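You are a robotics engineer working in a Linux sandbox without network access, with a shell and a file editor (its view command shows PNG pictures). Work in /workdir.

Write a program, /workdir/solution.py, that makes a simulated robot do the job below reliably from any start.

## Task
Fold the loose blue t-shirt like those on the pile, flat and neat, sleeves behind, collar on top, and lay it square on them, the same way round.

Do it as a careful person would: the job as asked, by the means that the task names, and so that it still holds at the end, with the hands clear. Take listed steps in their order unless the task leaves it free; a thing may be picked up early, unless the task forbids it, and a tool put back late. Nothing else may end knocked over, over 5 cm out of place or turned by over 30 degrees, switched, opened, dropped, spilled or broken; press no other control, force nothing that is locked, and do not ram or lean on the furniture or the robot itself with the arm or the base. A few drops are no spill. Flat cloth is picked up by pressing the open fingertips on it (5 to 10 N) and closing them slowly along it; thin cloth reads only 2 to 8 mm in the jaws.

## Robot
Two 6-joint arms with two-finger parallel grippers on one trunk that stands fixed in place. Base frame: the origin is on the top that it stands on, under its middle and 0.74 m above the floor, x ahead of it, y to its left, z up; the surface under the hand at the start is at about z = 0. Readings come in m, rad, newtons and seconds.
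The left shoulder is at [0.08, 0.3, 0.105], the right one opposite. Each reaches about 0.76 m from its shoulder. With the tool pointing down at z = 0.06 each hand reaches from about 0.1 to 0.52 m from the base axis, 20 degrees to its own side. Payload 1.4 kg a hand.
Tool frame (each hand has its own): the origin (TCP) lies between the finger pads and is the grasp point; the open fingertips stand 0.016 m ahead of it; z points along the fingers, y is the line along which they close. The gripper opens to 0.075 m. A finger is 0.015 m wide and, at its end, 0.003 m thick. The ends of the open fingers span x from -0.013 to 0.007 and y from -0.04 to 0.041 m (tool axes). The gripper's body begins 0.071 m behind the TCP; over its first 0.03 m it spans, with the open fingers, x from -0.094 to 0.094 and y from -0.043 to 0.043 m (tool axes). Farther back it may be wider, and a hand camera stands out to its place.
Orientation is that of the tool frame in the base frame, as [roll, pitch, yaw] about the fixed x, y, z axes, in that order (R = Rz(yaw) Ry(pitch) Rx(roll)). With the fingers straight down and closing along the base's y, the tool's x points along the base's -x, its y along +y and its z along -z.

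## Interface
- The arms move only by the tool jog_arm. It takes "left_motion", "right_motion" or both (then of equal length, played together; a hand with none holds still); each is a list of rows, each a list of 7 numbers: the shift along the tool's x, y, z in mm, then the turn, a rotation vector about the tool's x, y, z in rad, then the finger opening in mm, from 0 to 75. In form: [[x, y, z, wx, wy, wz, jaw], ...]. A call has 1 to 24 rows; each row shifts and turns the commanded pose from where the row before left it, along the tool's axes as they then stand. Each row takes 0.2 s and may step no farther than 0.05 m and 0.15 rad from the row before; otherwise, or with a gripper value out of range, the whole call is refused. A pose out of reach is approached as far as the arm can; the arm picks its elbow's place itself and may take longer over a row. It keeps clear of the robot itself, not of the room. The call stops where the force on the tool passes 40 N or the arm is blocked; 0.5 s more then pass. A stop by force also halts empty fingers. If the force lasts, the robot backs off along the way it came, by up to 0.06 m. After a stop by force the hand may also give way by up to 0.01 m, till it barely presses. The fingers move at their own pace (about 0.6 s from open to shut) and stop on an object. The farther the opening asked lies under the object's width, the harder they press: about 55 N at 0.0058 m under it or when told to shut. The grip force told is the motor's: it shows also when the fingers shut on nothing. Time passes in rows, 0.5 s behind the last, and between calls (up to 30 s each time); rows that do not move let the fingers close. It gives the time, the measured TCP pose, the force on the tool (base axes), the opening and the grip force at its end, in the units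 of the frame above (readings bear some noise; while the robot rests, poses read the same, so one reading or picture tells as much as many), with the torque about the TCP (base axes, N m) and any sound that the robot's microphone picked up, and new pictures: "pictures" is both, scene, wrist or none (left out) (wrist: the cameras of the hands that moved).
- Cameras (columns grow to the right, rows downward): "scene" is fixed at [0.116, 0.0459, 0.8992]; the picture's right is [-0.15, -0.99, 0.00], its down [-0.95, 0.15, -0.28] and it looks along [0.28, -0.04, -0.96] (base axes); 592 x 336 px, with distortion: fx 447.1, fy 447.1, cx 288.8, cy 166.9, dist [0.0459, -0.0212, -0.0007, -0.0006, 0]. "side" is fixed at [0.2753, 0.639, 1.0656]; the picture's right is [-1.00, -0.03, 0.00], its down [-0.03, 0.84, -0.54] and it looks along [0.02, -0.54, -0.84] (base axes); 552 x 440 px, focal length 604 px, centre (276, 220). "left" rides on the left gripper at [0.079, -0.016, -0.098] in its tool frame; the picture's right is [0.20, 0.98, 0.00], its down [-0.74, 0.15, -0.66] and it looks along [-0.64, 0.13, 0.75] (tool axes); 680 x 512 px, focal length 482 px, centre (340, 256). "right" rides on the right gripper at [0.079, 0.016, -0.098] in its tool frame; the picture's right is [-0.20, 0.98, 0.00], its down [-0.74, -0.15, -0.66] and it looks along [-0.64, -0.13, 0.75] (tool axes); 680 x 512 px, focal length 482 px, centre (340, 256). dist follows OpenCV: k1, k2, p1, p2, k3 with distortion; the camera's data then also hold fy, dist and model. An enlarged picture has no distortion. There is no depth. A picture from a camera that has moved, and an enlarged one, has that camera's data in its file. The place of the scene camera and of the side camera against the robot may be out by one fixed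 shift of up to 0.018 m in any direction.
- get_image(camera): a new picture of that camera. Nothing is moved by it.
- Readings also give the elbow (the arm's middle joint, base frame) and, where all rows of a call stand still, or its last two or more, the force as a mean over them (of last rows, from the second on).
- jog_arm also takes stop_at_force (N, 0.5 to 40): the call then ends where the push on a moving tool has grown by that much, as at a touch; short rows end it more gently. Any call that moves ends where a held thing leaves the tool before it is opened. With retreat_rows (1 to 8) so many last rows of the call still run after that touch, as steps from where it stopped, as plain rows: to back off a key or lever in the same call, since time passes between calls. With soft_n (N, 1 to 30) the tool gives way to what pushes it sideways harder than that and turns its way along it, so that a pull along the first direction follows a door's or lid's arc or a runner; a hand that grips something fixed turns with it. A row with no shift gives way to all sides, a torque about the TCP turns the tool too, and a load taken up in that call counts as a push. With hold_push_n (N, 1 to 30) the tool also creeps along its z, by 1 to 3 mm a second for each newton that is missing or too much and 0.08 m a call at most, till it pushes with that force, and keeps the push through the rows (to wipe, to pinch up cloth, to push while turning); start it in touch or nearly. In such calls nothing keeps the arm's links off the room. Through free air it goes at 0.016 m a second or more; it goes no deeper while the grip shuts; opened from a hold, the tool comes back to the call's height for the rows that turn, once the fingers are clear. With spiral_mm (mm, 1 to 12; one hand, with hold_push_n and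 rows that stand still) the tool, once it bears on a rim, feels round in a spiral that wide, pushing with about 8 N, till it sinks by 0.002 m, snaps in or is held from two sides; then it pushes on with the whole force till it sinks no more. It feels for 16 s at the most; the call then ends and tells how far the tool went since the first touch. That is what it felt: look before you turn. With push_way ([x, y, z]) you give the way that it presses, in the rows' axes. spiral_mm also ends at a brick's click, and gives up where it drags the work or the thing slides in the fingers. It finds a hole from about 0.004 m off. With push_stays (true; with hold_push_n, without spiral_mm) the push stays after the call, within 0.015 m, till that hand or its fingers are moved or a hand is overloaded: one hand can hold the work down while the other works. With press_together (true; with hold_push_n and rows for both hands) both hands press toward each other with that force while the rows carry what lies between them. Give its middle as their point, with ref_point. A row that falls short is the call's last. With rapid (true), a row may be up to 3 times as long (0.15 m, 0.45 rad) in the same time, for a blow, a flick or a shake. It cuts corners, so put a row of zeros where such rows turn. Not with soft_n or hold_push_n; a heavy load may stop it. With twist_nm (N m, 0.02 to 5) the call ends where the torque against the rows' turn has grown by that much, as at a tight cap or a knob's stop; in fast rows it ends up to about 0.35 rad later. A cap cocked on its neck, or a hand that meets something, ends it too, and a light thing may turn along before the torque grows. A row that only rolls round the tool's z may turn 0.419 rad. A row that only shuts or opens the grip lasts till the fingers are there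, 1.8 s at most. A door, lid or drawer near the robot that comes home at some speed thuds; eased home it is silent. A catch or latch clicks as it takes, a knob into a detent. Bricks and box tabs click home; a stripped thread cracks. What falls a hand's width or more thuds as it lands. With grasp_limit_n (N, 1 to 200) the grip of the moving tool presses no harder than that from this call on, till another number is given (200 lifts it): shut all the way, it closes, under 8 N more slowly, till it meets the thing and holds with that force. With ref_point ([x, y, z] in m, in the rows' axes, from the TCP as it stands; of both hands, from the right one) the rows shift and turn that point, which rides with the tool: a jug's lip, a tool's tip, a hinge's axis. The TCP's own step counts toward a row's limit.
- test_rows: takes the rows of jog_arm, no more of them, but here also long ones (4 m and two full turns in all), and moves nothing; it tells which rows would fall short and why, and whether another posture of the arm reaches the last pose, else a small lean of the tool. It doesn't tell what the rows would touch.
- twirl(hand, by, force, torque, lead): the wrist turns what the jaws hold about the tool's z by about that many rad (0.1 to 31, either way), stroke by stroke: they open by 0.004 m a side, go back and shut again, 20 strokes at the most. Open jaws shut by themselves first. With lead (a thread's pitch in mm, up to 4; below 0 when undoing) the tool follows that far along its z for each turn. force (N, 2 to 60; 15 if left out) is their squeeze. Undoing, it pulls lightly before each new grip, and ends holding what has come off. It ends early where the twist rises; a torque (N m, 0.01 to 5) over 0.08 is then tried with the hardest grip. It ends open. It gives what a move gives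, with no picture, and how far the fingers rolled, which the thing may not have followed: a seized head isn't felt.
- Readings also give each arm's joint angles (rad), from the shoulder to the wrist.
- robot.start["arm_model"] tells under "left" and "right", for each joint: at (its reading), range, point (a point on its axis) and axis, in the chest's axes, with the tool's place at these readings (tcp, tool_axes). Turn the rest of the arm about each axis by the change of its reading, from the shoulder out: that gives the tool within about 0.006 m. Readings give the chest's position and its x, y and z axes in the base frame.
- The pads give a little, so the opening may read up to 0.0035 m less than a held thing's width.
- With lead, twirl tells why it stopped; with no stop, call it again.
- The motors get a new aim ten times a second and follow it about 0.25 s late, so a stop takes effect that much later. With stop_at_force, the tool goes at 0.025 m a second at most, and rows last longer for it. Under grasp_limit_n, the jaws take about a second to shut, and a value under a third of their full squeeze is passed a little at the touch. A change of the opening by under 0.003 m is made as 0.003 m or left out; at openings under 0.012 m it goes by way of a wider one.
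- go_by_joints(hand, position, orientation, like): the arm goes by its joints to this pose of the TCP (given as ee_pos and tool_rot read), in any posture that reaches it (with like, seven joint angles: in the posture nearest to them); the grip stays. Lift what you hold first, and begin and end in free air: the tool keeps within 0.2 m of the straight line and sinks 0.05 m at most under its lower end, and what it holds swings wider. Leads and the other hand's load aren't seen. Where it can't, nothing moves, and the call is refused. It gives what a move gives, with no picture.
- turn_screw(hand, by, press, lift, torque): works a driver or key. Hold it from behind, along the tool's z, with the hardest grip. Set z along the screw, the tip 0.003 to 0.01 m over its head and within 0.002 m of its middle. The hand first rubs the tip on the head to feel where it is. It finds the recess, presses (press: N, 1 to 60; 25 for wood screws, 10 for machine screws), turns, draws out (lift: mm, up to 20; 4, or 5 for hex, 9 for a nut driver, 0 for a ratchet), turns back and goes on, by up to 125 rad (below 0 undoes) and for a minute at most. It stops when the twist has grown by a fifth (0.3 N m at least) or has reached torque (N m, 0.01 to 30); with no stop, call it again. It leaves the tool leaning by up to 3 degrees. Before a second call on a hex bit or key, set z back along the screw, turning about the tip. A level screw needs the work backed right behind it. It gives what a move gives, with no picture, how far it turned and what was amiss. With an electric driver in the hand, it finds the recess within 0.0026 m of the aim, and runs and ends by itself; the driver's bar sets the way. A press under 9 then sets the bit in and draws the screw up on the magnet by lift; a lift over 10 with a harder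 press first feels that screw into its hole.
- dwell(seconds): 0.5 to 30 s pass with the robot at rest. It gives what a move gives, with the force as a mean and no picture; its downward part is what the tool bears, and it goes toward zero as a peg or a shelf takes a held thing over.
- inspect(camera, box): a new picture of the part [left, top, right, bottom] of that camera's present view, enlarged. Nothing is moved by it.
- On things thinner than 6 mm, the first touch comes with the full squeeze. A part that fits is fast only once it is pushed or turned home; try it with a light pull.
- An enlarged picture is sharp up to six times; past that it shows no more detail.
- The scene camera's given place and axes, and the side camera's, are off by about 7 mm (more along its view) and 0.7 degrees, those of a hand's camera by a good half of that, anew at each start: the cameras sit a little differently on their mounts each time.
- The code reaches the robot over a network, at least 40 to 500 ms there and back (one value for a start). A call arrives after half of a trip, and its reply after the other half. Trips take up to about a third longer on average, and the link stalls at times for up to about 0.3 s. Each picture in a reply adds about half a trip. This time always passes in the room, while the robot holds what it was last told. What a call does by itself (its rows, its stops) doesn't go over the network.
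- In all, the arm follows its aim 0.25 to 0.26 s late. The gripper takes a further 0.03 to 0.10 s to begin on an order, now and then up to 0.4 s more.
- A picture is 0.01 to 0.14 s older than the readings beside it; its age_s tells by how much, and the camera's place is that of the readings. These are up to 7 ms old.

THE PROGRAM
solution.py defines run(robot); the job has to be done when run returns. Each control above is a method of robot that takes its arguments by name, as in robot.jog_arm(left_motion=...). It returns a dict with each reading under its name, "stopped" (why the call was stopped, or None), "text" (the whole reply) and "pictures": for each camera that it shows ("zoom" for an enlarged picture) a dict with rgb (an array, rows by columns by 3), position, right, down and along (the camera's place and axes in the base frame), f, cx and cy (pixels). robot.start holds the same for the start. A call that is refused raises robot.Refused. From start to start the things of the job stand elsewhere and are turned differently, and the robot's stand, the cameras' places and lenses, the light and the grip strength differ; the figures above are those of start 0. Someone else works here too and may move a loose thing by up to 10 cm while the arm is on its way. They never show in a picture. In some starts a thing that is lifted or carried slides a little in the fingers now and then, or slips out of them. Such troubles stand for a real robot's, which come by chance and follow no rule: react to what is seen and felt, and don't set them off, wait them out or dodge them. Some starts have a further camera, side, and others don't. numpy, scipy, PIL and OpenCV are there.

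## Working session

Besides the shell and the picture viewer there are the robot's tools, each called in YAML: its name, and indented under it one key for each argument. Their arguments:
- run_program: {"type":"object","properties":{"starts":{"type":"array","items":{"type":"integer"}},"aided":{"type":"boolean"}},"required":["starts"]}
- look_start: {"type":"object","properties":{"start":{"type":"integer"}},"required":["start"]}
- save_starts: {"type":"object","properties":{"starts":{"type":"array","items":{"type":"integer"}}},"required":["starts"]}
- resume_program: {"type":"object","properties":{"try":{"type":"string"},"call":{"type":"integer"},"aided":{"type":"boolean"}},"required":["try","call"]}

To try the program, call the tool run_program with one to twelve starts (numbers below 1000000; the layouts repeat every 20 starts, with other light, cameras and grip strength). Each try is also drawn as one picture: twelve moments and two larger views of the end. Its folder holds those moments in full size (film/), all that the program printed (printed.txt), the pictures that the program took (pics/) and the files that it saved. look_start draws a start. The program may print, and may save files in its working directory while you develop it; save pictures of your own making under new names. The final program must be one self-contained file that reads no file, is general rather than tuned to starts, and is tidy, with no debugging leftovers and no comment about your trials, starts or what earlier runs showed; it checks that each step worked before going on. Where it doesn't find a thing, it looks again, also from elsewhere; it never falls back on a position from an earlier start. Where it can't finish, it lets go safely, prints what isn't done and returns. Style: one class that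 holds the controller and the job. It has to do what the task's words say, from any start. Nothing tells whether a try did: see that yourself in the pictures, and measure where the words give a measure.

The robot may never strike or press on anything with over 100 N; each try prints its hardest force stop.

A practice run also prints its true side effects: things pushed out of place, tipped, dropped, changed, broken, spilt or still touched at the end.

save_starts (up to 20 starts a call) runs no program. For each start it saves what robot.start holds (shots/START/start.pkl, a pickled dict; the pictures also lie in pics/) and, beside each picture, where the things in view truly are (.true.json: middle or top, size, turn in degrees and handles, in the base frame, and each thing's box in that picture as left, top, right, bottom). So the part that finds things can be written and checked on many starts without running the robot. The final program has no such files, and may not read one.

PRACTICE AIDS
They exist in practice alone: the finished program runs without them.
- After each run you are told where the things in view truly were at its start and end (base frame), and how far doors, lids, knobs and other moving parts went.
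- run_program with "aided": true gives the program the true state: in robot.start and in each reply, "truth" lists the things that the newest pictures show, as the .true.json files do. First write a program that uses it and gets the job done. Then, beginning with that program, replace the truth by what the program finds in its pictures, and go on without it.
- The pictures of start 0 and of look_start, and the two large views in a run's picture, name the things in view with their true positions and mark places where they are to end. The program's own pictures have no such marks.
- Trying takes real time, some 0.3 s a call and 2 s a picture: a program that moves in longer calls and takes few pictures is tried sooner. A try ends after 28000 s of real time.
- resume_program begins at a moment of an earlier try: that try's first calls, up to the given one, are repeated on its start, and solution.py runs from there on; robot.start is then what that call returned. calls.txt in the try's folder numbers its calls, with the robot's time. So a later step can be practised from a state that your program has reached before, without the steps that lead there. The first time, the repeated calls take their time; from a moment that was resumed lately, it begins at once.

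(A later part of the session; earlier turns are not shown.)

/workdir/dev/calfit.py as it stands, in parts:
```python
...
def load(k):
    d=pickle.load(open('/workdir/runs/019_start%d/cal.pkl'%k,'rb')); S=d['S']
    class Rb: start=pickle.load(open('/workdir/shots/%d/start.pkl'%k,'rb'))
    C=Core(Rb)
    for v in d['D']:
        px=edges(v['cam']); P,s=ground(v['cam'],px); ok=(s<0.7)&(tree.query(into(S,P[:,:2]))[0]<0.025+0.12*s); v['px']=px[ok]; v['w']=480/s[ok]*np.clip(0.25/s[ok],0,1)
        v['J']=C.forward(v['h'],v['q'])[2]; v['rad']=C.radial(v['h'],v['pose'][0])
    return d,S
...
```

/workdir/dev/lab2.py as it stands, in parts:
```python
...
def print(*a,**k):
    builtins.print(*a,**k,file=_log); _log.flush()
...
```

```bash
cd /workdir; cat dev/lab2.py; cat dev/e19.py; cat dev/k1.py
```

```text
import builtins, time, os, sys, json, pickle
_log=open('log.txt','w')
def print(*a,**k):
    builtins.print(*a,**k,file=_log); _log.flush()
np.set_printoptions(precision=3,suppress=True,linewidth=200)
LAY={0.364:0,0.369:1,0.317:2,0.305:3,0.329:4,0.44:5,0.337:6,0.378:7,0.414:8,0.356:9,0.496:10,0.413:11,0.361:12,0.428:13,0.372:14,0.386:15,0.366:16,0.463:17,0.309:18,0.37:19}
class Lab(ShirtFolder):
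    wrist=()
    def __init__(s,robot):
        super().__init__(robot); s.t0=time.time(); s.n=0; s.truth=robot.start.get('truth')
        jog=robot.jog_arm
        class Rb:
            def __getattr__(_,k): return getattr(robot,k)
            def jog_arm(_,**k):
                r=jog(**k)
                if r['stopped'] or 'out of reach' in r['text']: print('STOP',r['stopped'],[(np.round(r[h+'_joint angles'],2),r[h+'_contact_force']) for h in HANDS if h+'_motion' in k],r['text'][-200:] if not r['stopped'] else '')
                return r
        s.robot=Rb()
    def note(s,*a): print(*a)
    def chain(s):
        f=sys._getframe(2); o=[]
        while f and f.f_code.co_name not in('run','trial') and len(o)<3: o.append(f.f_code.co_name); f=f.f_back
        return '.'.join(o[::-1])
    def play(s,paths,**kw):
        tag=s.chain()
        if any(tag.endswith(w) for w in s.wrist): kw['pictures']='wrist'
        ok=super().play(paths,**kw); r=s.last
        o='%s rt%.0f t%.1f %s'%(tag,time.time()-s.t0,r['time'],r['stopped'] or '')
        for h in paths:
            p,R=s.measured(h); c,C=paths[h][-1][:2]
            o+='\n    %s p%s err%s rot%s F%s w%.1f'%(h[0],np.round(p*1000).astype(int),np.round((p-c)*1000).astype(int),np.round(np.degrees(turn_vector(R@C.T))).astype(int),np.round(r[h+'_contact_force']).astype(int),r[h+'_gripper_width']*1000)
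        ex=[l for l in r['text'].split('\n') if not l.startswith(('left_','right_','chest','time:','left joints','right joints','stopped','pictures','stops so'))]
        print(o,*(['\n    >>',ex] if ex else []))
        for c,p in r.get('pictures',{}).items(): s.save(tag.split('.')[-1]+'_'+c,dict(p,name=c,q=s.joints(c)))
        return ok
    def save(s,name,p):
        f='%02d_%s'%(s.n,name); s.n+=1; p=s.corrected(p)
        cv2.imwrite(f+'.png',p['rgb'][...,::-1])
        json.dump({k:(v.tolist() if isinstance(v,np.ndarray) else v) for k,v in p.items() if k!='rgb'},open(f+'.json','w'))
    def snap(s,name):
        v=super().snap(name); s.save(s.chain().split('.')[-1]+'_'+name,v)
        return v
    def zoom(s,name,P=(0.33,0,0),half=0.3):
        c=s.robot.start['pictures']['scene']
        uv=project(c,np.array([P]))[0]; w=c['f']*half/np.linalg.norm(np.array(P)-c['position']); H,W=c['rgb'].shape[:2]
        box=[int(max(0,uv[0]-w)),int(max(0,uv[1]-w*.8)),int(min(W,uv[0]+w)),int(min(H,uv[1]+w*.8))]
        r=s.robot.inspect(camera='scene',box=box); s.save(name,dict(r['pictures']['zoom'],name='scene'))
        if r.get('truth'): s.truth=r['truth']; print(name,s.shirt())
    def tell(s,name):
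        r=s.robot.get_image(camera='left')
        if r.get('truth'):
            s.truth=r['truth']; t=s.truth; t=t['things'] if isinstance(t,dict) else t
            print(name,s.shirt()); print('piles',[(x['centre'],x['yaw']) for x in t if 'yaw' in x])
    def checkpoint(s,name,**k):
        pickle.dump(dict(errors=s.errors,motif=s.motif,time=s.last['time'],**k),open(name+'.pkl','wb'))
    def shirt(s):
        t=s.truth; t=t['things'] if isinstance(t,dict) else t
        return ([x for x in t if x['name']=='blue t-shirt']+[None])[0]
    def true_frame(s):
        t=s.shirt(); oc=np.array(t['own_corners']); o=(oc[0]+oc[1])/2; a=np.array(t['neck'])-o
        return np.array([o[0],o[1],np.arctan2(a[1],a[0])])

def run(robot):
    try: trial(robot)
    except Exception:
        import traceback; print(traceback.format_exc()); builtins.print('EXC')
def trial(robot):
    b=Lab(robot); k=LAY[b.shirt()['centre'][0]]; n=[0,1,2,3,5,7,8,9,10,12,13,17].index(k)
    F=[dict(fold=0.102),dict(skew=0.035),dict(fold=0.103,skew=0.03,end_lean=0.35)][n%3]
    gu,bias={0:(-0.04,0.1),1:(-0.105,0.19),2:(-0.02,0.1),3:(-0.07,0.15),5:(-0.04,0.1),7:(-0.07,0.15),8:(-0.105,0.19),9:(-0.04,0.1),10:(-0.105,0.19),12:(-0.02,0.1),13:(-0.07,0.15),17:(-0.07,0.15)}[k]
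    g=np.array([gu,0.088]); print('variant',F,g,bias)
    for h in HANDS: b.anchor(h)
    b.park(*HANDS)
    S,edge,score=b.find_shirt(); print(S,score,b.true_frame())
    B=np.array([0.08,0.02,0.0])
    b.slide_shirt(S,B); b.park(*HANDS)
    b.zoom('flat'); S,edge,score=b.find_shirt(); print(S,score,b.true_frame())
    S,q=b.calibrate(S); print('cal',S,np.array(q))
    near=S[2]+np.radians(np.arange(-24,25,6))
    b.fold_side('left',S,**F); S1,edge,score=b.find_shirt(np.minimum(SHIRT,[1,FOLD_LINE]),near); print('after left',S1,score)
    b.fold_side('right',S1,**F); S2,edge,score=b.find_shirt(np.clip(SHIRT,[-1,-FOLD_LINE],[1,FOLD_LINE]),near); print('after right',S2,score,*[flanks(edge,u) for u in (0.03,0.2,0.395)])
    b.zoom('sides')
    C=b.fold_half(S2,edge)
    C,size,outline,b.motif=b.see_folded(C,0.012); print('bundle',C,size,cv2.contourArea(outline)/np.prod(size))
    pile,psize,outline,_=b.see_folded(np.array([0.27,0.45,0]),0.03); print('pile',pile,psize,cv2.contourArea(outline)/np.prod(psize)); b.zoom('half',P=(0.3,0,0),half=0.24)
    if size.max()>0.27: return
    stage,pivot,sw=b.plan_drag(pile,g,bias); print('stage',stage,sw)
    for i in range(5):
        e=wrapped(stage[2]-C[2]); goal=np.r_[stage[:2],C[2]+e]
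        if abs(e)>0.9: goal=np.r_[0.32,0.05,C[2]+e]
        elif abs(e)<0.1 and np.linalg.norm((stage-C)[:2])<0.02: break
        b.shove(b.route(C,goal),push=4); C,size,outline,b.motif=b.see_folded(goal,0.012,pile); print('shoved',goal,C,size)
    b.zoom('staged',P=(0.42,0.22,0),half=0.24)
    b.drag(C,size,pile,g,bias)
    b.checkpoint('dragged',pile=pile)
    for i in range(3):
        views=b.look_down(pile); b.tell('laid')
        L,score=best_match(b.overview(views,0.062),*b.motif,pile[2]+np.arange(-0.5,0.5,0.015))
        o=into(pile,silhouette(b.overview(views,0.04),pile))
        print('onpile',into(pile,L),L[2]-pile[2],score,o.min(0),o.max(0))
        if i==2 or (np.linalg.norm((L-pile)[:2])<0.006 and abs(L[2]-pile[2])<0.04): break
        b.shove(list(np.linspace(L,pile,7)),push=[1.5,4][n%2],z=0.048)
    for v in (-0.05,0.05):
        spots={'left':(place(pile,-0.09,v,0.05),tool(pile[2]+np.pi/2,0,0) if pile[2]>0.2 else tool(pile[2],0,0),50)}
        b.hover(spots,0.05); b.press(spots,6); b.rise(['left'],0.06)
    b.look_down(pile); b.tell('patted')
"""kinematic check: python3 dev/k1.py 'python statements using b'"""
import sys,os; sys.path.insert(0,'/workdir/dev')
import fake
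os.makedirs('/tmp/fk',exist_ok=True); os.chdir('/tmp/fk')
exec(open('/workdir/solution.py').read())
f=fake.Fake(int(os.environ.get('K',0))); b=Lab(f); b.save=lambda *a:0
for h in HANDS: b.anchor(h)
play=ShirtFolder.play
def pl(s,paths,**k):
    n=len(f.all); ok=play(s,paths,**k)
    import re
    A=np.array([[int(x) for x in re.findall(r'-?\d+',l)] for l in f.all[n:]])
    rot=[int(np.degrees(np.linalg.norm(turn_vector(s.planned(h)[1]@paths[h][-1][1].T)))) for h in paths]
    if not os.environ.get('Q') or A[:,2].min()<20 or A[:,3].min()<50 or A[:,5].max()>640 or A[:,6].min()<-390 or max(rot)>4 or A[:,1].max()>3:
        builtins.print('%-28s n%d ik%d pair%d body%d tab%d xmax%d ymin%d'%('.'.join(x.f_code.co_name for x in (sys._getframe(3),sys._getframe(2))),A[:,0].sum(),A[:,1].max(),*A[:,2:5].min(0),A[:,5].max(),A[:,6].min()),'rot',rot)
    return ok
ShirtFolder.play=pl
exec(sys.argv[1])
```

```bash
cd /workdir; cat dev/fake.py; cat dev/bites.py; cat dev/ev.py; cat dev/last.py; cat dev/tops.py; ls runs | tail -30; ls runs/024* | head -30
```

```text
"""kinematic stand-in for the robot: checks rows and logs clearances"""
import sys,pickle,json,glob,os,numpy as np
sys.path.insert(0,'/workdir/dev')
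from scipy.spatial.transform import Rotation as Rot
import caps,plan
class Fake:
    class Refused(Exception): pass
    def __init__(s,n):
        s.start=pickle.load(open('/workdir/shots/%d/start.pkl'%n,'rb'))
        t=json.load(open('/workdir/shots/%d/pics/000_scene.true.json'%n)); s.start['truth']=t['things'] if isinstance(t,dict) else t
        s.K=caps.kins(s.start['arm_model']); s.t=0; s.all=[]; s.q={}; s.pose={}; s.jaw={}
        for h in s.K:
            s.q[h]=s.K[h].at.copy(); s.pose[h]=s.K[h].fk(s.q[h]); s.jaw[h]=75
    def reply(s):
        r=dict(stopped=None,text='',time=s.t,pictures={})
        for h in s.K:
            p,R=s.pose[h]; p=p.copy(); p[2]=max(p[2],0.022); r[h+'_ee_pos']=p; r[h+'_tool_rot']=Rot.from_matrix(R).as_euler('xyz'); r[h+'_joint angles']=np.insert(s.q[h],2,0)
            r[h+'_contact_force']=[0,0,8 if s.pose[h][0][2]<0.02 else 0]; r[h+'_gripper_width']=max(0.002,s.jaw[h]/1000); r[h+'_finger_force']=0
        return r
    def go_by_joints(s,hand,position,orientation):
        s.pose[hand]=(np.array(position),Rot.from_euler('xyz',orientation).as_matrix()); s.q[hand],_=s.K[hand].ik(*s.pose[hand],s.q[hand],margin=0); return s.reply()
    def jog_arm(s,left_motion=None,right_motion=None,**k):
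        M={h:m for h,m in (('left',left_motion),('right',right_motion)) if m}; n=len(next(iter(M.values()))); assert n<=24
        E=0;pair=9;body=9;tab=9;ymin=9;xmax=0
        for i in range(n):
            for h,m in M.items():
                r=np.array(m[i]); assert np.linalg.norm(r[:3])<=50 and np.linalg.norm(r[3:6])<=0.15 and 0<=r[6]<=75,r
                p,R=s.pose[h]; s.pose[h]=(p+R@r[:3]/1000,R@Rot.from_rotvec(r[3:6]).as_matrix()); s.jaw[h]=r[6]
                s.q[h],e=s.K[h].ik(*s.pose[h],s.q[h],margin=0); E=max(E,e)
                tab=min(tab,(plan.BOX@s.pose[h][1].T+s.pose[h][0])[:,2].min())
            F={h:caps.frames(s.K[h],s.q[h]) for h in s.K}
            pair=min(pair,caps.pair(F['left'],F['right'],caps.C0).min())
            for h in M:
                body=min(body,caps.body(F[h],caps.C0,caps.POLE0)); a,b=caps.segs(F[h],caps.C0); r=caps.C0[:,7]
                xmax=max(xmax,(np.maximum(a[:,0],b[:,0])+r).max()); ymin=min(ymin,(np.minimum(a[:,1],b[:,1])-r).min())
        s.t+=0.2*n+0.8; r=s.reply(); r['pictures']={h:s.start['pictures'][h] for h in M} if k.get('pictures') else {}; r['text']='n%d ik%.0f pair%.0f body%.0f tab%.0f xmax%.0f ymin%.0f'%(n,E*1000,pair*1000,body*1000,tab*1000,xmax*1000,ymin*1000); s.all.append(r['text']); return r
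    def get_image(s,camera):
        return dict(pictures={camera:s.start['pictures'][camera]})
    def inspect(s,camera,box):
        return dict(pictures={'zoom':s.start['pictures'][camera]})
    def dwell(s,seconds): s.t+=seconds; return s.reply()
if __name__=='__main__':
    os.makedirs('/tmp/fk',exist_ok=True); os.chdir('/tmp/fk')
    g={}; exec(open('/workdir/solution.py').read(),g)
    if 'Lab' in g:
        L=g['Lab']; sl=L.slide
        def slide(s,A,B,*a,**k): sl(s,A,B,*a,**k); s.true_frame=lambda:B
        L.slide=slide; L.calib=lambda s:0; L.widths=lambda s,*a:np.array([[0,0.1],[0,-0.1],[0,0]])
    f=Fake(int(sys.argv[1])); g['run'](f); open('all.txt','w').write('\n'.join(f.all))
"""bite widths (and the hand's error along x, z, force) for each pinch"""
import sys,re
for d in sys.argv[1:]:
    L=open(d+'/log.txt').read().split('\n'); o={}; 
    for i,l in enumerate(L):
        m=re.match(r'\S*?(\w+)\.pinch ',l)
        if m:
            for n in L[i+1:i+3]:
                g=re.match(r'    ([lr]) p\[(.*?)\] err\[(.*?)\] rot\[(.*?)\] F\[(.*?)\] w([\d.]+)',n)
                if g and float(g[6])<12:
                    e=g[3].split(); o.setdefault(m[1]+'_'+g[1],[]).append(g[6]+('(%s,%s,z%s,F%s)'%(e[0],e[1],g[2].split()[2],g[5].split()[2]) if 'half' in m[1] else ''))
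    print(d[5:8],re.sub('.*start','',d),' | '.join(k.replace('fold_','')+' '+' '.join(v) for k,v in o.items()))
"""usage: ev.py tag runs...: the true corners in the pile's frame"""
import sys,re,ast,numpy as np
np.set_printoptions(precision=0,suppress=True,linewidth=200)
P=np.load('/workdir/dev/piles.npy')
for d in sys.argv[2:]:
    k=int(re.sub('.*start','',d))%20; x,y,a=P[k]; R=np.array([[np.cos(a),-np.sin(a)],[np.sin(a),np.cos(a)]])
    for l in open(d+'/log.txt'):
        if l.startswith(sys.argv[1]+' {'):
            t=ast.literal_eval(l[len(sys.argv[1])+1:]); f=lambda p:np.c_[(np.array(p)[:,:2]-[x,y])@R,np.array(p)[:,2]]*1000
            c=f(t['corners']); o=f(t['own_corners'])
            print(re.sub('.*start','',d),'mid',f([t['centre']])[0],'top',t['top_z'],'corners',*c,'hem',*o[:2],'neck',f([t['neck']])[0])
"""usage: [I=n] last.py out cols runs... : the pair of overhead pictures from the end (I pairs back), merged and laid flat round the true pile"""
import sys,glob,re,os; sys.path.insert(0,'/workdir/dev')
from base import *
P=np.load('/workdir/dev/piles.npy'); out,cols=sys.argv[1],int(sys.argv[2]); ims=[]
RES=float(os.environ.get('RES',0.0009)); Z=float(os.environ.get('Z',0.052))
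for d in sys.argv[3:]:
    k=int(re.sub('.*start','',d))%20; fs=sorted(glob.glob(d+'/[0-9]*_look_down_left.png'),key=lambda f:int(os.path.basename(f).split('_')[0]))
    for j in [int(x) for x in os.environ.get('I','0').split(',')]:
        L=[]
        for f in fs[len(fs)-2-2*j:len(fs)-2*j]:
            c=loadcam(f); u,v=np.meshgrid(np.arange(0.16,-0.16,-RES),np.arange(0.145,-0.145,-RES),indexing='ij')
            x,y,a=P[k]; pts=np.stack([x+u*np.cos(a)-v*np.sin(a),y+u*np.sin(a)+v*np.cos(a),0*u+Z],-1)
            px=(project(c,pts.reshape(-1,3)).reshape(*u.shape,2)-0.5).astype(np.float32)
            L.append(cv2.remap(c['rgb'],px[...,0],px[...,1],cv2.INTER_LINEAR)[...,::-1].copy())
        g=L[1].astype(int); dark=(np.ptp(g,axis=2)<0.3*g.max(2)+6)&(g.max(2)<0.45*np.percentile(g.max(2),95))
        dark=cv2.dilate(cv2.erode(dark.astype(np.uint8),np.ones((5,5))),np.ones((13,13)))>0
        im=np.where(dark[...,None],L[0],L[1]); im=(255*(im/255.)**0.7).astype(np.uint8)
        cv2.rectangle(im,(int((0.145-0.0945)/RES),int((0.16-0.1145)/RES)),(int((0.145+0.0945)/RES),int((0.16+0.1145)/RES)),(0,255,0),1)
        cv2.putText(im,re.sub('.*start','',d),(3,14),0,0.5,(0,0,200),2); ims.append(im)
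while len(ims)%cols: ims.append(ims[0]*0)
cv2.imwrite(out,np.vstack([np.hstack(ims[i:i+cols]) for i in range(0,len(ims),cols)]))
"""usage: tops.py out.png cols name[,name] folders...  rectified views with a grid"""
import sys,glob,re,os; sys.path.insert(0,'/workdir/dev')
from base import *
X0,X1,Y0,Y1=[float(v) for v in os.environ.get('BOX','0.06,0.64,-0.22,0.22').split(',')]; RES=float(os.environ.get('RES',0.0014))
out,cols,names=sys.argv[1],int(sys.argv[2]),sys.argv[3].split(','); ims=[]
for d in sys.argv[4:]:
    for n in names:
        f=sorted(glob.glob(d+'/[0-9][0-9]_%s.png'%n))
        if not f: im=np.zeros((len(np.arange(X1,X0,-RES)),len(np.arange(Y1,Y0,-RES)),3),np.uint8)
        else:
            c=loadcam(f[-1]); im=topview(c,X0,X1,Y0,Y1,float(os.environ.get('Z',0.005)),RES)[...,::-1].copy()
            im=(255*(im/255.)**0.7).astype(np.uint8)
            for y in np.arange(-0.3,0.71,0.1):
                for x in np.arange(0,0.71,0.1): cv2.circle(im,(int((Y1-y)/RES),int((X1-x)/RES)),2,(0,0,255),-1)
        cv2.putText(im,re.sub('.*start','',d)+' '+n,(3,14),0,0.5,(0,0,200),2); ims.append(im)
while len(ims)%cols: ims.append(ims[0]*0)
cv2.imwrite(out,np.vstack([np.hstack(ims[i:i+cols]) for i in range(0,len(ims),cols)]))
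021_start3
021_start5
021_start7
021_start8
021_start9
022_start7
023_start0
023_start1
023_start10
023_start12
023_start13
023_start17
023_start2
023_start3
023_start5
023_start7
023_start8
023_start9
024_start100
024_start101
024_start102
024_start103
024_start105
024_start107
024_start108
024_start109
024_start110
024_start112
024_start113
024_start117
runs/024_start100:
00_find_shirt_scene.json
00_find_shirt_scene.png
01_flat.json
01_flat.png
02_find_shirt_scene.json
02_find_shirt_scene.png
03_calibrate_scene.json
03_calibrate_scene.png
04_calibrate_left.json
04_calibrate_left.png
05_calibrate_left.json
05_calibrate_left.png
06_calibrate_left.json
06_calibrate_left.png
07_calibrate_right.json
07_calibrate_right.png
08_calibrate_right.json
08_calibrate_right.png
09_calibrate_right.json
09_calibrate_right.png
10_find_shirt_scene.json
10_find_shirt_scene.png
11_find_shirt_scene.json
11_find_shirt_scene.png
12_sides.json
12_sides.png
13_find_hem_scene.json
13_find_hem_scene.png
14_look_down_left.json
```

```bash
cd /workdir; python3 dev/bites.py runs/023_* runs/024_*; cat runs/024_start100/log.txt | cut -c1-220 | sed -n 1,200p
```

```text
023 0 side_l 2.4 | side_r 2.4 | half_l 3.6(-2,-1,z23,F7) | half_r 3.9(-5,0,z16,F6) | drag_l 5.4
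023 1 side_l 2.0 | side_r 1.7 | half_l 4.3(0,-4,z17,F5) | half_r 2.0(-5,1,z16,F5) | drag_l 8.3
023 10 side_l 2.1 | side_r 2.6 | half_l 3.4(-4,1,z17,F6) | half_r 1.8(-1,0,z19,F7) | drag_l 6.0
023 12 side_l 2.5 | side_r 2.7 | half_l 1.1(0,-1,z16,F4) 2.7(-3,1,z16,F6) | half_r 0.0(2,0,z16,F5) 0.0(-6,1,z15,F6) 1.5(-6,0,z16,F7) | drag_l 3.6
023 13 side_l 2.5 | side_r 1.9 | half_l 1.9(0,-2,z22,F7) | half_r 1.8(1,7,z18,F5) | drag_l 5.6
023 17 side_l 2.1 | side_r 2.7 | half_l 2.4(1,-3,z24,F7) | half_r 2.4(-2,4,z19,F6) | drag_l 7.8
023 2 side_l 2.5 | side_r 2.0 | half_l 0.0(6,0,z25,F8) 0.0(1,-1,z24,F9) | half_r 0.0(-3,-4,z18,F7) 0.0(5,-9,z19,F8)
023 3 side_l 2.0 | side_r 2.7 | half_l 3.4(-6,-3,z22,F8) | half_r 0.0(-6,0,z21,F8) 4.2(-10,1,z21,F8) | drag_l 7.8
023 5 side_l 2.0 | side_r 2.0 | half_l 2.3(2,-3,z17,F4) | half_r 3.5(-1,0,z24,F8)
023 7 side_l 2.9 | side_r 2.5 | half_l 2.2(2,-5,z19,F5) | half_r 4.0(-1,1,z22,F7) | drag_l 8.3
023 8 side_l 2.1 | side_r 1.8 | half_l 3.1(-3,-3,z16,F5) | half_r 1.0(2,4,z18,F7) 1.6(-5,2,z19,F8) | drag_l 6.5
023 9 side_l 2.0 | side_r 2.0 | half_l 1.5(-4,-2,z20,F8) | half_r 3.0(2,3,z22,F7) | drag_l 8.3
024 100 side_l 2.7 | side_r 2.7 | half_l 2.4(5,-3,z23,F8) | half_r 2.1(-1,0,z17,F6) | drag_l 8.4
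024 101 side_l 2.0 | side_r 2.0 | half_l 2.0(-5,-3,z14,F5) | half_r 0.0(2,3,z18,F5) 0.7(-3,2,z17,F7) 0.0(1,0,z16,F7)
024 102 side_l 2.2 | side_r 2.6 | half_l 4.8(-4,-3,z18,F6) | half_r 0.0(1,3,z22,F6) 4.2(-4,3,z22,F9) | drag_l 5.4
024 103 side_l 2.4 | side_r 2.6 | half_l 1.4(4,-5,z25,F6) | half_r 1.9(4,1,z21,F7)
024 105 side_l 2.7 | side_r 2.4 | half_l 5.1(-5,2,z21,F7) | half_r 4.8(-3,-1,z22,F8) | drag_l 6.9
024 107 side_l 2.6 | side_r 2.6 | half_l 4.6(-3,2,z19,F7) | half_r 3.5(-5,-1,z19,F7) | drag_l 7.8
024 108 side_l 2.4 | side_r 2.4 | half_l 2.6(-3,-3,z19,F7) | half_r 1.2(-5,3,z18,F6) 1.9(-4,4,z17,F7) | drag_l 7.9
024 109 side_l 2.7 | side_r 2.2 | half_l 1.9(2,-4,z20,F6) | half_r 2.4(1,5,z22,F6) | drag_l 6.2
024 110 side_l 2.5 | side_r 1.8 | half_l 4.0(-4,1,z21,F8) | half_r 2.5(-6,-1,z14,F6) | drag_l 7.2
024 112 side_l 1.9 | side_r 2.6 | half_l 2.3(-2,-3,z17,F5) | half_r 3.4(-1,4,z17,F5) | drag_l 8.6
024 113 side_l 2.0 | side_r 2.0 | half_l 2.0(6,-7,z26,F6) | half_r 2.3(-3,2,z21,F6) | drag_l 6.2
024 117 side_l 1.9 | side_r 1.9 | half_l 1.1(1,-6,z20,F5) 0.0(16,2,z19,F6) 0.0(20,7,z18,F6) | half_r 1.1(3,3,z19,F5) 0.0(6,1,z18,F8) 0.0(4,1,z18,F7)
variant {'fold': 0.102} [-0.04   0.088] 0.1
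park.go rt2 t4.2 
    l p[218 471 151] err[-2  1  1] rot[0 0 0] F[3 1 3] w75.0
    r p[ 301 -302  129] err[ 1 -2 -1] rot[0 0 0] F[4 1 2] w75.0
[0.133 0.034 0.056] 0.8917282819747925 [0.133 0.04  0.047]
slide_shirt.hover.go rt5 t7.5 
    l p[293 178  68] err[0 0 0] rot[0 0 0] F[0 0 2] w39.9
    r p[302 -89  71] err[2 3 3] rot[ 0 -1  0] F[-4 -4 -2] w39.9
slide_shirt.press rt10 t9.7 
    l p[292 177  19] err[-1 -1  1] rot[0 0 0] F[0 0 7] w39.9
    r p[300 -89  19] err[0 3 1] rot[ 0 -1  0] F[0 0 8] w39.9
slide_shirt rt23 t11.8 
    l p[249 154  20] err[ 1 -3  2] rot[-1 -1  1] F[6 0 6] w39.9
    r p[ 238 -116   20] err[-2  1  2] rot[0 1 0] F[6 4 8] w40.2
slide_shirt.rise rt33 t13.4 
    l p[254 155  88] err[ 5 -2  0] rot[ 0 -1  0] F[ 1  1 -3] w39.9
    r p[ 245 -114   87] err[ 5  3 -1] rot[ 0 -1  0] F[ 2 -1 -2] w39.9
park.go rt34 t15.9 
    l p[217 473 151] err[-3  3  1] rot[1 1 1] F[-1  0 -3] w75.0
    r p[ 302 -303  131] err[ 2 -3  1] rot[-1  0  0] F[ 3  1 -3] w75.0
flat {'name': 'blue t-shirt', 'centre': [0.317, 0.024, 0.002], 'corners': [[0.436, 0.273, 0.003], [0.095, 0.195, 0.002], [0.086, -0.137, 0.002], [0.427, -0.228, 0.002]], 'top_z': 0.007, 'own_corners': [[0.086, -0.137, 0.
[ 0.08   0.025 -0.024] 0.8770521879196167 [ 0.09   0.029 -0.023]
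calibrate.go rt39 t21.1 
    l p[200 144 123] err[-3  2 -2] rot[0 1 0] F[1 0 3] w75.0
calibrate.go rt42 t24.4 
    l p[466 196 127] err[2 1 2] rot[-1 -1  2] F[-7  2 -2] w75.0
calibrate.go rt45 t26.7 
    l p[415 217 121] err[ 0  0 -4] rot[ 0  1 -1] F[ 7 -2  2] w75.0
calibrate.park.go rt50 t32.0 
    l p[221 472 149] err[ 1  2 -1] rot[0 0 0] F[3 2 2] w75.0
calibrate.go rt52 t34.3 
    r p[202 -94 124] err[ 5  5 -1] rot[0 0 0] F[2 2 2] w75.0
calibrate.go rt55 t37.6 
    r p[ 459 -164  128] err[4 1 3] rot[ 1 -1 -2] F[-7 -3 -3] w75.0
calibrate.go rt57 t40.1 
    r p[ 405 -182  120] err[-1  1 -5] rot[0 1 1] F[6 4 3] w75.0
calibrate.park.go rt60 t44.0 
    r p[ 293 -301  130] err[-7 -1  0] rot[0 2 1] F[5 1 2] w75.0
cal [ 0.085  0.032 -0.018] [0.98  1.    0.993 1.    1.    1.    0.96 ]
pinch.hover.go rt73 t51.7 
    l p[404 273  60] err[ 0 -1  1] rot[0 0 0] F[-6 -1 -1] w44.1
fold_side.pinch.press rt75 t53.6 
    l p[404 271  22] err[ 0 -3  3] rot[0 0 0] F[-1  1  9] w44.1
fold_side.pinch rt79 t55.2 
    l p[408 268  21] err[ 1 -1  4] rot[-1  0  0] F[-8  3  3] w31.8
fold_side.pinch rt89 t57.7 
    l p[425 254  20] err[12 -1  5] rot[-1 -3  0] F[-4  0  3] w2.7
fold_side rt118 t61.9 
    l p[423   4  39] err[1 3 5] rot[ 0 -1  0] F[-9  8 -3] w2.7
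fold_side.let_go rt136 t64.9 
    l p[416 -19  94] err[ -5   5 -10] rot[-5 -5  1] F[ 9 -7  4] w29.7
fold_side.park.go rt139 t69.2 
    l p[219 470 149] err[-1  0 -1] rot[0 0 1] F[3 1 3] w74.7
after left [ 0.085  0.034 -0.017] 0.9085280895233154
pinch.hover.go rt142 t71.7 
    r p[ 394 -220   60] err[-1 -1  1] rot[0 0 1] F[-5  0 -2] w44.1
fold_side.pinch.press rt144 t73.6 
    r p[ 395 -217   18] err[ 0  2 -1] rot[0 0 0] F[ 0 -1  6] w44.1
fold_side.pinch rt151 t75.1 
    r p[ 409 -208   19] err[11  6  1] rot[ 1 -2 -1] F[-6 -1  0] w32.1
fold_side.pinch rt167 t77.7 
    r p[ 408 -202   19] err[10  3  4] rot[ 1 -2  0] F[-6 -1  1] w2.7
fold_side rt196 t81.9 
    r p[423  55  45] err[ 1 -4  5] rot[ 5 -5 -1] F[-9 -7 -3] w2.7
fold_side.let_go rt210 t84.7 
    r p[424  81 110] err[ 2 -2  1] rot[ 7 -7 -2] F[8 7 4] w29.7
fold_side.park.go rt212 t87.8 
    r p[ 299 -301  130] err[-1 -1  0] rot[0 0 0] F[3 1 3] w75.0
after right [0.085 0.023 0.014] 0.8355108499526978 [ 0.128 -0.101] [ 0.107 -0.094] [ 0.092 -0.096]
sides {'name': 'blue t-shirt', 'centre': [0.316, 0.027, 0.007], 'corners': [[0.507, -0.071, 0.006], [0.511, 0.111, 0.004], [0.094, 0.15, 0.013], [0.088, -0.078, 0.005]], 'top_z': 0.029, 'own_corners': [[0.087, -0.063, 0.
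pinch.hover.go rt218 t93.1 
    l p[512 119  63] err[ 0 -1  3] rot[0 0 0] F[-10   1  -4] w43.8
    r p[521 -60  65] err[10  6  5] rot[ 1 -2  1] F[-6 -3 -3] w44.1
fold_half.pinch.press rt226 t95.1 
    l p[507 119  25] err[-5 -1  6] rot[ 0  1 -1] F[0 1 9] w43.5
    r p[504 -67  17] err[-7 -1 -3] rot[-1  2  1] F[4 1 7] w43.8
fold_half.pinch rt236 t96.6 
    l p[507 117  24] err[ 1 -1  5] rot[0 0 0] F[10  1  7] w32.4
    r p[505 -64  17] err[-1 -1 -1] rot[0 1 0] F[10  1  6] w31.8
fold_half.pinch rt257 t99.1 
    l p[496 109  23] err[ 5 -3  7] rot[-2 -1  1] F[8 0 8] w2.4
    r p[491 -58  17] err[-1  0  1] rot[ 0  1 -1] F[5 2 6] w2.1
fold_half rt278 t101.9 
    l p[598 110  41] err[-2  0  4] rot[0 0 0] F[0 0 2] w2.4
    r p[590 -56  38] err[-5  0  1] rot[0 1 0] F[-1  0  2] w2.1
hem -0.0007585215092757343 [ 0.124 -0.102] [ 0.108 -0.099]
fold_half rt326 t107.1 
    l p[221 121  51] err[ 1  1 -1] rot[0 0 0] F[-1 -1  3] w2.4
    r p[223 -54  53] err[0 0 0] rot[0 0 0] F[-1  0  2] w2.1
fold_half.let_go rt344 t109.3 
    l p[207 119 114] err[ 3 -2  2] rot[-1 -1  0] F[ 1  0 -3] w30.3
    r p[211 -49 113] err[4 4 1] rot[ 1 -1  0] F[ 2  0 -3] w30.3
fold_half.park.go rt348 t112.9 
    r p[ 301 -300  131] err[1 0 1] rot[0 0 0] F[-5  1 -4] w75.0
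see_folded.look_down.go rt353 t119.7 
    l p[289  60 250] err[ 0  1 -2] rot[ 0 -1 -1] F[-4  0 -4] w0.0
see_folded.look_down.go rt355 t121.4 
    l p[290  59 251] err[ 1  0 -1] rot[0 1 0] F[-4  1 -3] w74.7
bundle [ 0.286  0.033 -3.136] [0.222 0.232] 0.8347381041855422
see_folded.look_down.go rt358 t125.4 
    l p[244 452 251] err[ 0 -1  0] rot[0 0 0] F[0 2 2] w0.0
see_folded.look_down.go rt360 t127.1 
    l p[244 450 251] err[ 0 -2 -1] rot[0 0 0] F[2 0 1] w74.4
see_folded.look_down.go rt362 t128.9 
    l p[199 488 251] err[ 0 -2  0] rot[0 0 0] F[0 2 4] w0.0
see_folded.look_down.go rt364 t130.5 
    l p[199 487 251] err[ 0 -3 -1] rot[0 0 0] F[1 3 3] w75.0
motif [0.226 0.49  0.502] 0.6933702230453491
pile [0.224 0.493 0.502] [0.221 0.185] 0.7019004553365598
half {'name': 'blue t-shirt', 'centre': [0.3, 0.029, 0.012], 'corners': [[0.394, -0.068, 0.024], [0.392, 0.131, 0.023], [0.2, 0.149, 0.014], [0.193, -0.08, 0.014]], 'top_z': 0.035, 'own_corners': [[0.192, -0.062, 0.007],
stage [0.459 0.36  0.602] 0.0
shove.hover.go rt369 t136.9 
    l p[286  33  72] err[ 0 -1  0] rot[-1  0  0] F[-5  4 -3] w75.0
shove.press rt382 t139.1 
    l p[284  35  27] err[-2  1  5] rot[ 0  0 -1] F[ 0  0 10] w75.0
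shove rt451 t146.2 
    l p[321  46  28] err[ 1 -4  6] rot[-1 -1  0] F[ 2 -6 10] w75.0
shove.rise rt462 t147.8 
    l p[322  48  90] err[ 2 -2 -2] rot[0 0 0] F[-2  2 -3] w75.0
see_folded.look_down.go rt468 t157.7 
    l p[318  77 250] err[ 0  1 -2] rot[ 1 -1 -1] F[4 0 4] w0.0
see_folded.look_down.go rt469 t159.4 
    l p[319  77 252] err[ 1  0 -1] rot[0 0 0] F[2 0 2] w74.7
motif [0.316 0.046 0.634] 0.7592166662216187
shoved [ 0.32   0.05  -5.681] [0.316 0.045 0.634] [0.221 0.233]
shove.hover.go rt473 t164.5 
    l p[316  43  74] err[ 0 -2  2] rot[-1  0  1] F[-6  6 -2] w74.7
shove.press rt484 t166.6 
    l p[316  47  26] err[0 2 4] rot[ 0  0 -1] F[ 0  0 10] w74.4
shove rt538 t173.3 
    l p[460 363  26] err[1 3 4] rot[1 0 0] F[-8 -2  2] w74.7
shove.rise rt547 t174.8 
    l p[463 364  89] err[ 4  4 -3] rot[1 0 0] F[-1 -1 -2] w74.7
see_folded.look_down.go rt550 t181.5 
    l p[437 375 249] err[ 0  0 -3] rot[ 1  0 -1] F[3 2 3] w0.0
see_folded.look_down.go rt552 t183.2 
    l p[438 375 250] err[ 2  1 -3] rot[0 0 1] F[4 3 4] w74.7
motif [0.462 0.356 0.62 ] 0.8500053286552429
shoved [0.459 0.36  0.602] [0.463 0.357 0.62 ] [0.221 0.233]
staged {'name': 'blue t-shirt', 'centre': [0.461, 0.351, 0.011], 'corners': [[0.612, 0.311, 0.013], [0.485, 0.502, 0.013], [0.33, 0.376, 0.013], [0.441, 0.215, 0.022]], 'top_z': 0.036, 'own_corners': [[0.498, 0.488, 0.00
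pinch.hover.go rt556 t187.8 
    l p[359 419  92] err[1 1 1] rot[0 0 0] F[0 1 2] w65.7
drag.pinch.press rt565 t190.2 
    l p[356 416  37] err[-3 -2 16] rot[ 0  0 -1] F[-1 -1 16] w65.4
drag.pinch rt578 t191.7 
    l p[371 415  24] err[7 0 4] rot[ 0 -2  0] F[-8 -2  4] w54.0
drag.pinch rt596 t194.2 
    l p[391 408  24] err[10  6  8] rot[ 1 -3  1] F[-7 -2  5] w8.4
drag rt642 t199.2 
    l p[164 548  80] err[ 4 -3  2] rot[ 0 -1  0] F[ 0 -1  2] w5.7
drag.let_go rt658 t201.9 
    l p[146 562 166] err[-1  0 -1] rot[16 -4  0] F[ 0 -1 -2] w40.2
look_down.go rt661 t206.8 
    l p[199 483 251] err[ 0 -6 -1] rot[-1  0  0] F[0 2 4] w0.0
look_down.go rt664 t208.4 
    l p[199 484 251] err[ 0 -5  0] rot[-2  0  0] F[-1  3  4] w75.0
laid {'name': 'blue t-shirt', 'centre': [0.245, 0.489, 0.049], 'corners': [[0.393, 0.438, 0.005], [0.282, 0.631, 0.052], [0.121, 0.525, 0.055], [0.221, 0.353, 0.048]], 'top_z': 0.077, 'own_corners': [[0.3, 0.593, 0.051],
piles [([0.224, 0.506, 0.031], -61.0), ([0.237, 0.485, 0.01], -64.0)]
onpile [ 0.016 -0.008] 0.13000000000000078 0.7850516438484192 [-0.112 -0.124] [0.131 0.105]
shove.hover.go rt670 t214.8 
    l p[245 495 116] err[3 1 2] rot[0 0 1] F[-3 -3 -2] w75.0
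shove.press rt682 t216.9 
    l p[240 494  69] err[-2  0  5] rot[ 0  0 -1] F[0 0 6] w75.0
shove rt708 t219.0 
    l p[229 494  69] err[5 0 5] rot[ 0 -1  0] F[4 0 7] w74.7
shove.rise rt722 t220.6 
    l p[227 498 134] err[3 5 0] rot[1 0 0] F[ 1 -1 -3] w75.0
look_down.go rt726 t226.0 
    l p[198 486 252] err[ 0 -4  0] rot[-1  0  0] F[0 2 3] w0.0
look_down.go rt728 t227.7 
    l p[198 485 251] err[ 0 -4  0] rot[-2  0  0] F[-1  2  2] w74.7
laid {'name': 'blue t-shirt', 'centre': [0.244, 0.488, 0.049], 'corners': [[0.392, 0.438, 0.003], [0.283, 0.63, 0.052], [0.12, 0.525, 0.054], [0.219, 0.353, 0.046]], 'top_z': 0.077, 'own_corners': [[0.3, 0.592, 0.051], [
piles [([0.224, 0.506, 0.031], -61.0), ([0.237, 0.485, 0.01], -64.0)]
onpile [ 0.015 -0.01 ] 0.08500000000000041 0.7559714317321777 [-0.112 -0.122] [0.13  0.105]
shove.hover.go rt734 t234.0 
    l p[244 493 116] err[2 1 2] rot[0 0 1] F[-4 -3 -2] w74.7
shove.press rt743 t236.1 
    l p[239 491  69] err[-3 -1  5] rot[0 0 0] F[0 2 7] w74.4
shove rt769 t238.3 
    l p[229 494  69] err[5 0 5] rot[ 1 -1  0] F[6 0 6] w74.4
shove.rise rt784 t239.8 
    l p[227 498 136] err[3 5 2] rot[1 0 0] F[ 0 -1 -3] w74.7
look_down.go rt787 t244.9 
    l p[197 486 251] err[-1 -4 -1] rot[ 0  1 -1] F[1 2 3] w0.0
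look_down.go rt789 t246.8 
    l p[198 486 252] err[ 0 -4  0] rot[-1  0  0] F[-1  2  4] w75.0
laid {'name': 'blue t-shirt', 'centre': [0.243, 0.488, 0.049], 'corners': [[0.394, 0.439, 0.013], [0.282, 0.631, 0.052], [0.119, 0.525, 0.054], [0.218, 0.353, 0.046]], 'top_z': 0.077, 'own_corners': [[0.3, 0.593, 0.051],
piles [([0.224, 0.506, 0.031], -61.0), ([0.237, 0.485, 0.01], -64.0)]
onpile [ 0.013 -0.009] 0.08500000000000041 0.737930417060852 [-0.112 -0.122] [0.129 0.105]
hover.go rt793 t251.5 
    l p[170 407 117] err[1 1 1] rot[0 0 0] F[-1  1  3] w50.1
press rt802 t253.7 
    l p[167 407  63] err[-2  1 -3] rot[ 0  1 -1] F[-3  0  7] w50.1
rise rt814 t255.2 
    l p[170 411 128] err[1 5 2] rot[ 1  0 -1] F[ 0  0 -3] w50.1
hover.go rt815 t256.5 
    l p[121 498 117] err[0 4 1] rot[0 1 1] F[ 0 -4 -3] w50.1
press rt824 t258.6 
    l p[117 493  69] err[-4 -1  3] rot[0 1 0] F[-1 -1 10] w49.8
rise rt835 t260.2 
```

```bash
cd /workdir; python3 dev/ev.py laid runs/024_* runs/023_* | awk '!s[$1]++'; I=2 python3 dev/last.py /tmp/a.png 5 runs/024_start100 runs/024_start102 runs/024_start105 runs/024_start107 runs/024_start108 runs/024_start109 runs/024_start110 runs/024_start112 runs/024_start113 runs/023_start0; python3 -c "
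import numpy as np; print(np.round(np.c_[np.arange(20),np.load('dev/piles.npy')],3))"
```

```text
100 mid [  5. -10.  49.] top 0.077 corners [ 111. -125.    5.] [104.  98.  52.] [-88.  80.  55.] [ -80. -119.   48.] hem [102.  56.  51.] [ 116. -100.   22.] neck [110.   9.  50.]
102 mid [  9. -14.  53.] top 0.083 corners [ 115. -107.   27.] [97. 98. 68.] [-88.  74.  54.] [ -71. -120.   65.] hem [91. 71. 47.] [114. -81.  35.] neck [114.   4.  46.]
105 mid [ 10. -11.  53.] top 0.076 corners [ 109. -105.   55.] [102.  88.  56.] [-80.  81.  53.] [ -86. -105.   43.] hem [96. 43. 46.] [ 97. -78.  34.] neck [114.  -5.  45.]
107 mid [ 8. 18. 54.] top 0.077 corners [114. -77.  44.] [ 92. 125.  56.] [-91. 100.  56.] [-86. -73.  49.] hem [99. 87. 43.] [105. -57.  47.] neck [112.  33.  49.]
108 mid [14. -1. 53.] top 0.074 corners [124. -93.  30.] [116.  95.  47.] [-88.  82.  62.] [-75. -99.  46.] hem [110.  71.  44.] [117. -70.  29.] neck [118.  12.  45.]
109 mid [ 13. -17.  51.] top 0.076 corners [ 117. -110.   46.] [99. 93. 68.] [-86.  69.  51.] [ -70. -116.   48.] hem [99. 51. 47.] [108. -73.  16.] neck [117.   1.  43.]
110 mid [25.  9. 53.] top 0.078 corners [100. 118.  36.] [-79.  81.  54.] [-58. -87.  64.] [138. -72.  31.] hem [121.  64.  40.] [123. -59.  34.] neck [122.  31.  50.]
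112 mid [ 10. -10.  52.] top 0.081 corners [125. -99.  26.] [ 90. 103.  53.] [-85.  75.  60.] [ -72. -118.   58.] hem [91. 81. 48.] [121. -74.  30.] neck [116.   6.  49.]
113 mid [ 15. -23.  54.] top 0.078 corners [ 105. -124.   55.] [107.  77.  58.] [-78.  58.  53.] [ -84. -110.   42.] hem [110.  42.  47.] [101. -93.  29.] neck [113. -15.  47.]
0 mid [ -4. -15.  52.] top 0.077 corners [  56. -136.   15.] [125.  41.  42.] [-70.  87.  67.] [-122.  -68.   68.] hem [114.  13.  47.] [  55. -113.   13.] neck [100. -45.  49.]
1 mid [-6. -3. 54.] top 0.085 corners [112.  65.  54.] [-80. 100.  71.] [-118.  -78.   53.] [  75. -125.   28.] hem [103.  46.  48.] [  74. -106.   35.] neck [ 97. -28.  49.]
10 mid [ 9. -9. 51.] top 0.081 corners [137.  58.  37.] [-63.  94.  69.] [-95. -83.  58.] [  92. -134.   22.] hem [128.  24.  39.] [  93. -112.   19.] neck [110. -16.  48.]
12 mid [-12.  -6.  52.] top 0.08 corners [  82. -125.   25.] [114.  70.  44.] [-89.  87.  61.] [-114.  -87.   46.] hem [108.  39.  48.] [  82. -103.   36.] neck [91. -9. 49.]
13 mid [ 10. -19.  50.] top 0.073 corners [129.  67.  44.] [-79.  77.  66.] [ -86. -118.   52.] [ 113. -133.   18.] hem [121.  28.  42.] [ 113. -109.   18.] neck [117. -12.  48.]
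17 mid [ -1. -11.  53.] top 0.077 corners [106.  75.  63.] [-79.  91.  62.] [-113.  -86.   51.] [  81. -130.   26.] hem [103.  30.  47.] [  82. -110.   31.] neck [106. -17.  52.]
3 mid [ -0. -16.  51.] top 0.078 corners [128.  40.  53.] [-75.  89.  56.] [-97. -95.  49.] [  70. -145.   13.] hem [117.  16.  46.] [  76. -120.   10.] neck [105. -24.  49.]
7 mid [-14. -22.  49.] top 0.075 corners [  62. -143.   13.] [121.  69.  42.] [-68.  92.  59.] [-128.  -83.   53.] hem [118.  40.  48.] [  69. -116.   13.] neck [ 80. -65.  48.]
8 mid [-12. -16.  51.] top 0.078 corners [116.  44.  43.] [-81.  89.  64.] [-132.  -85.   47.] [  66. -134.   52.] hem [105.  14.  48.] [  60. -115.   13.] neck [ 94. -40.  50.]
9 mid [-4. -7. 52.] top 0.078 corners [127.  54.  53.] [-76.  94.  61.] [-113.  -71.   61.] [  81. -130.   23.] hem [113.  12.  47.] [  81. -109.   22.] neck [ 97. -18.  48.]
[[ 0.00e+00  2.36e-01  4.96e-01  4.89e-01]
 [ 1.00e+00  2.35e-01  4.92e-01  1.05e-01]
 [ 2.00e+00  2.55e-01  5.29e-01  4.89e-01]
 [ 3.00e+00  2.77e-01  5.18e-01  8.70e-02]
 [ 4.00e+00  3.17e-01  3.72e-01 -4.36e-01]
 [ 5.00e+00  2.41e-01  4.69e-01  2.79e-01]
 [ 6.00e+00  2.97e-01  4.16e-01 -2.44e-01]
 [ 7.00e+00  2.40e-01  5.34e-01  5.06e-01]
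 [ 8.00e+00  2.41e-01  4.70e-01 -1.05e-01]
 [ 9.00e+00  3.13e-01  4.48e-01  5.20e-02]
 [ 1.00e+01  2.70e-01  4.68e-01 -5.59e-01]
 [ 1.10e+01  2.80e-01  3.90e-01  2.62e-01]
 [ 1.20e+01  3.27e-01  5.24e-01  5.24e-01]
 [ 1.30e+01  2.24e-01  4.83e-01  1.70e-02]
 [ 1.40e+01  2.59e-01  3.58e-01  2.44e-01]
 [ 1.50e+01  2.43e-01  4.69e-01  3.32e-01]
 [ 1.60e+01  2.76e-01  4.37e-01 -5.06e-01]
 [ 1.70e+01  2.80e-01  4.74e-01 -3.50e-02]
 [ 1.80e+01  2.37e-01  5.21e-01  2.27e-01]
 [ 1.90e+01  2.56e-01  4.32e-01 -1.70e-02]]
```

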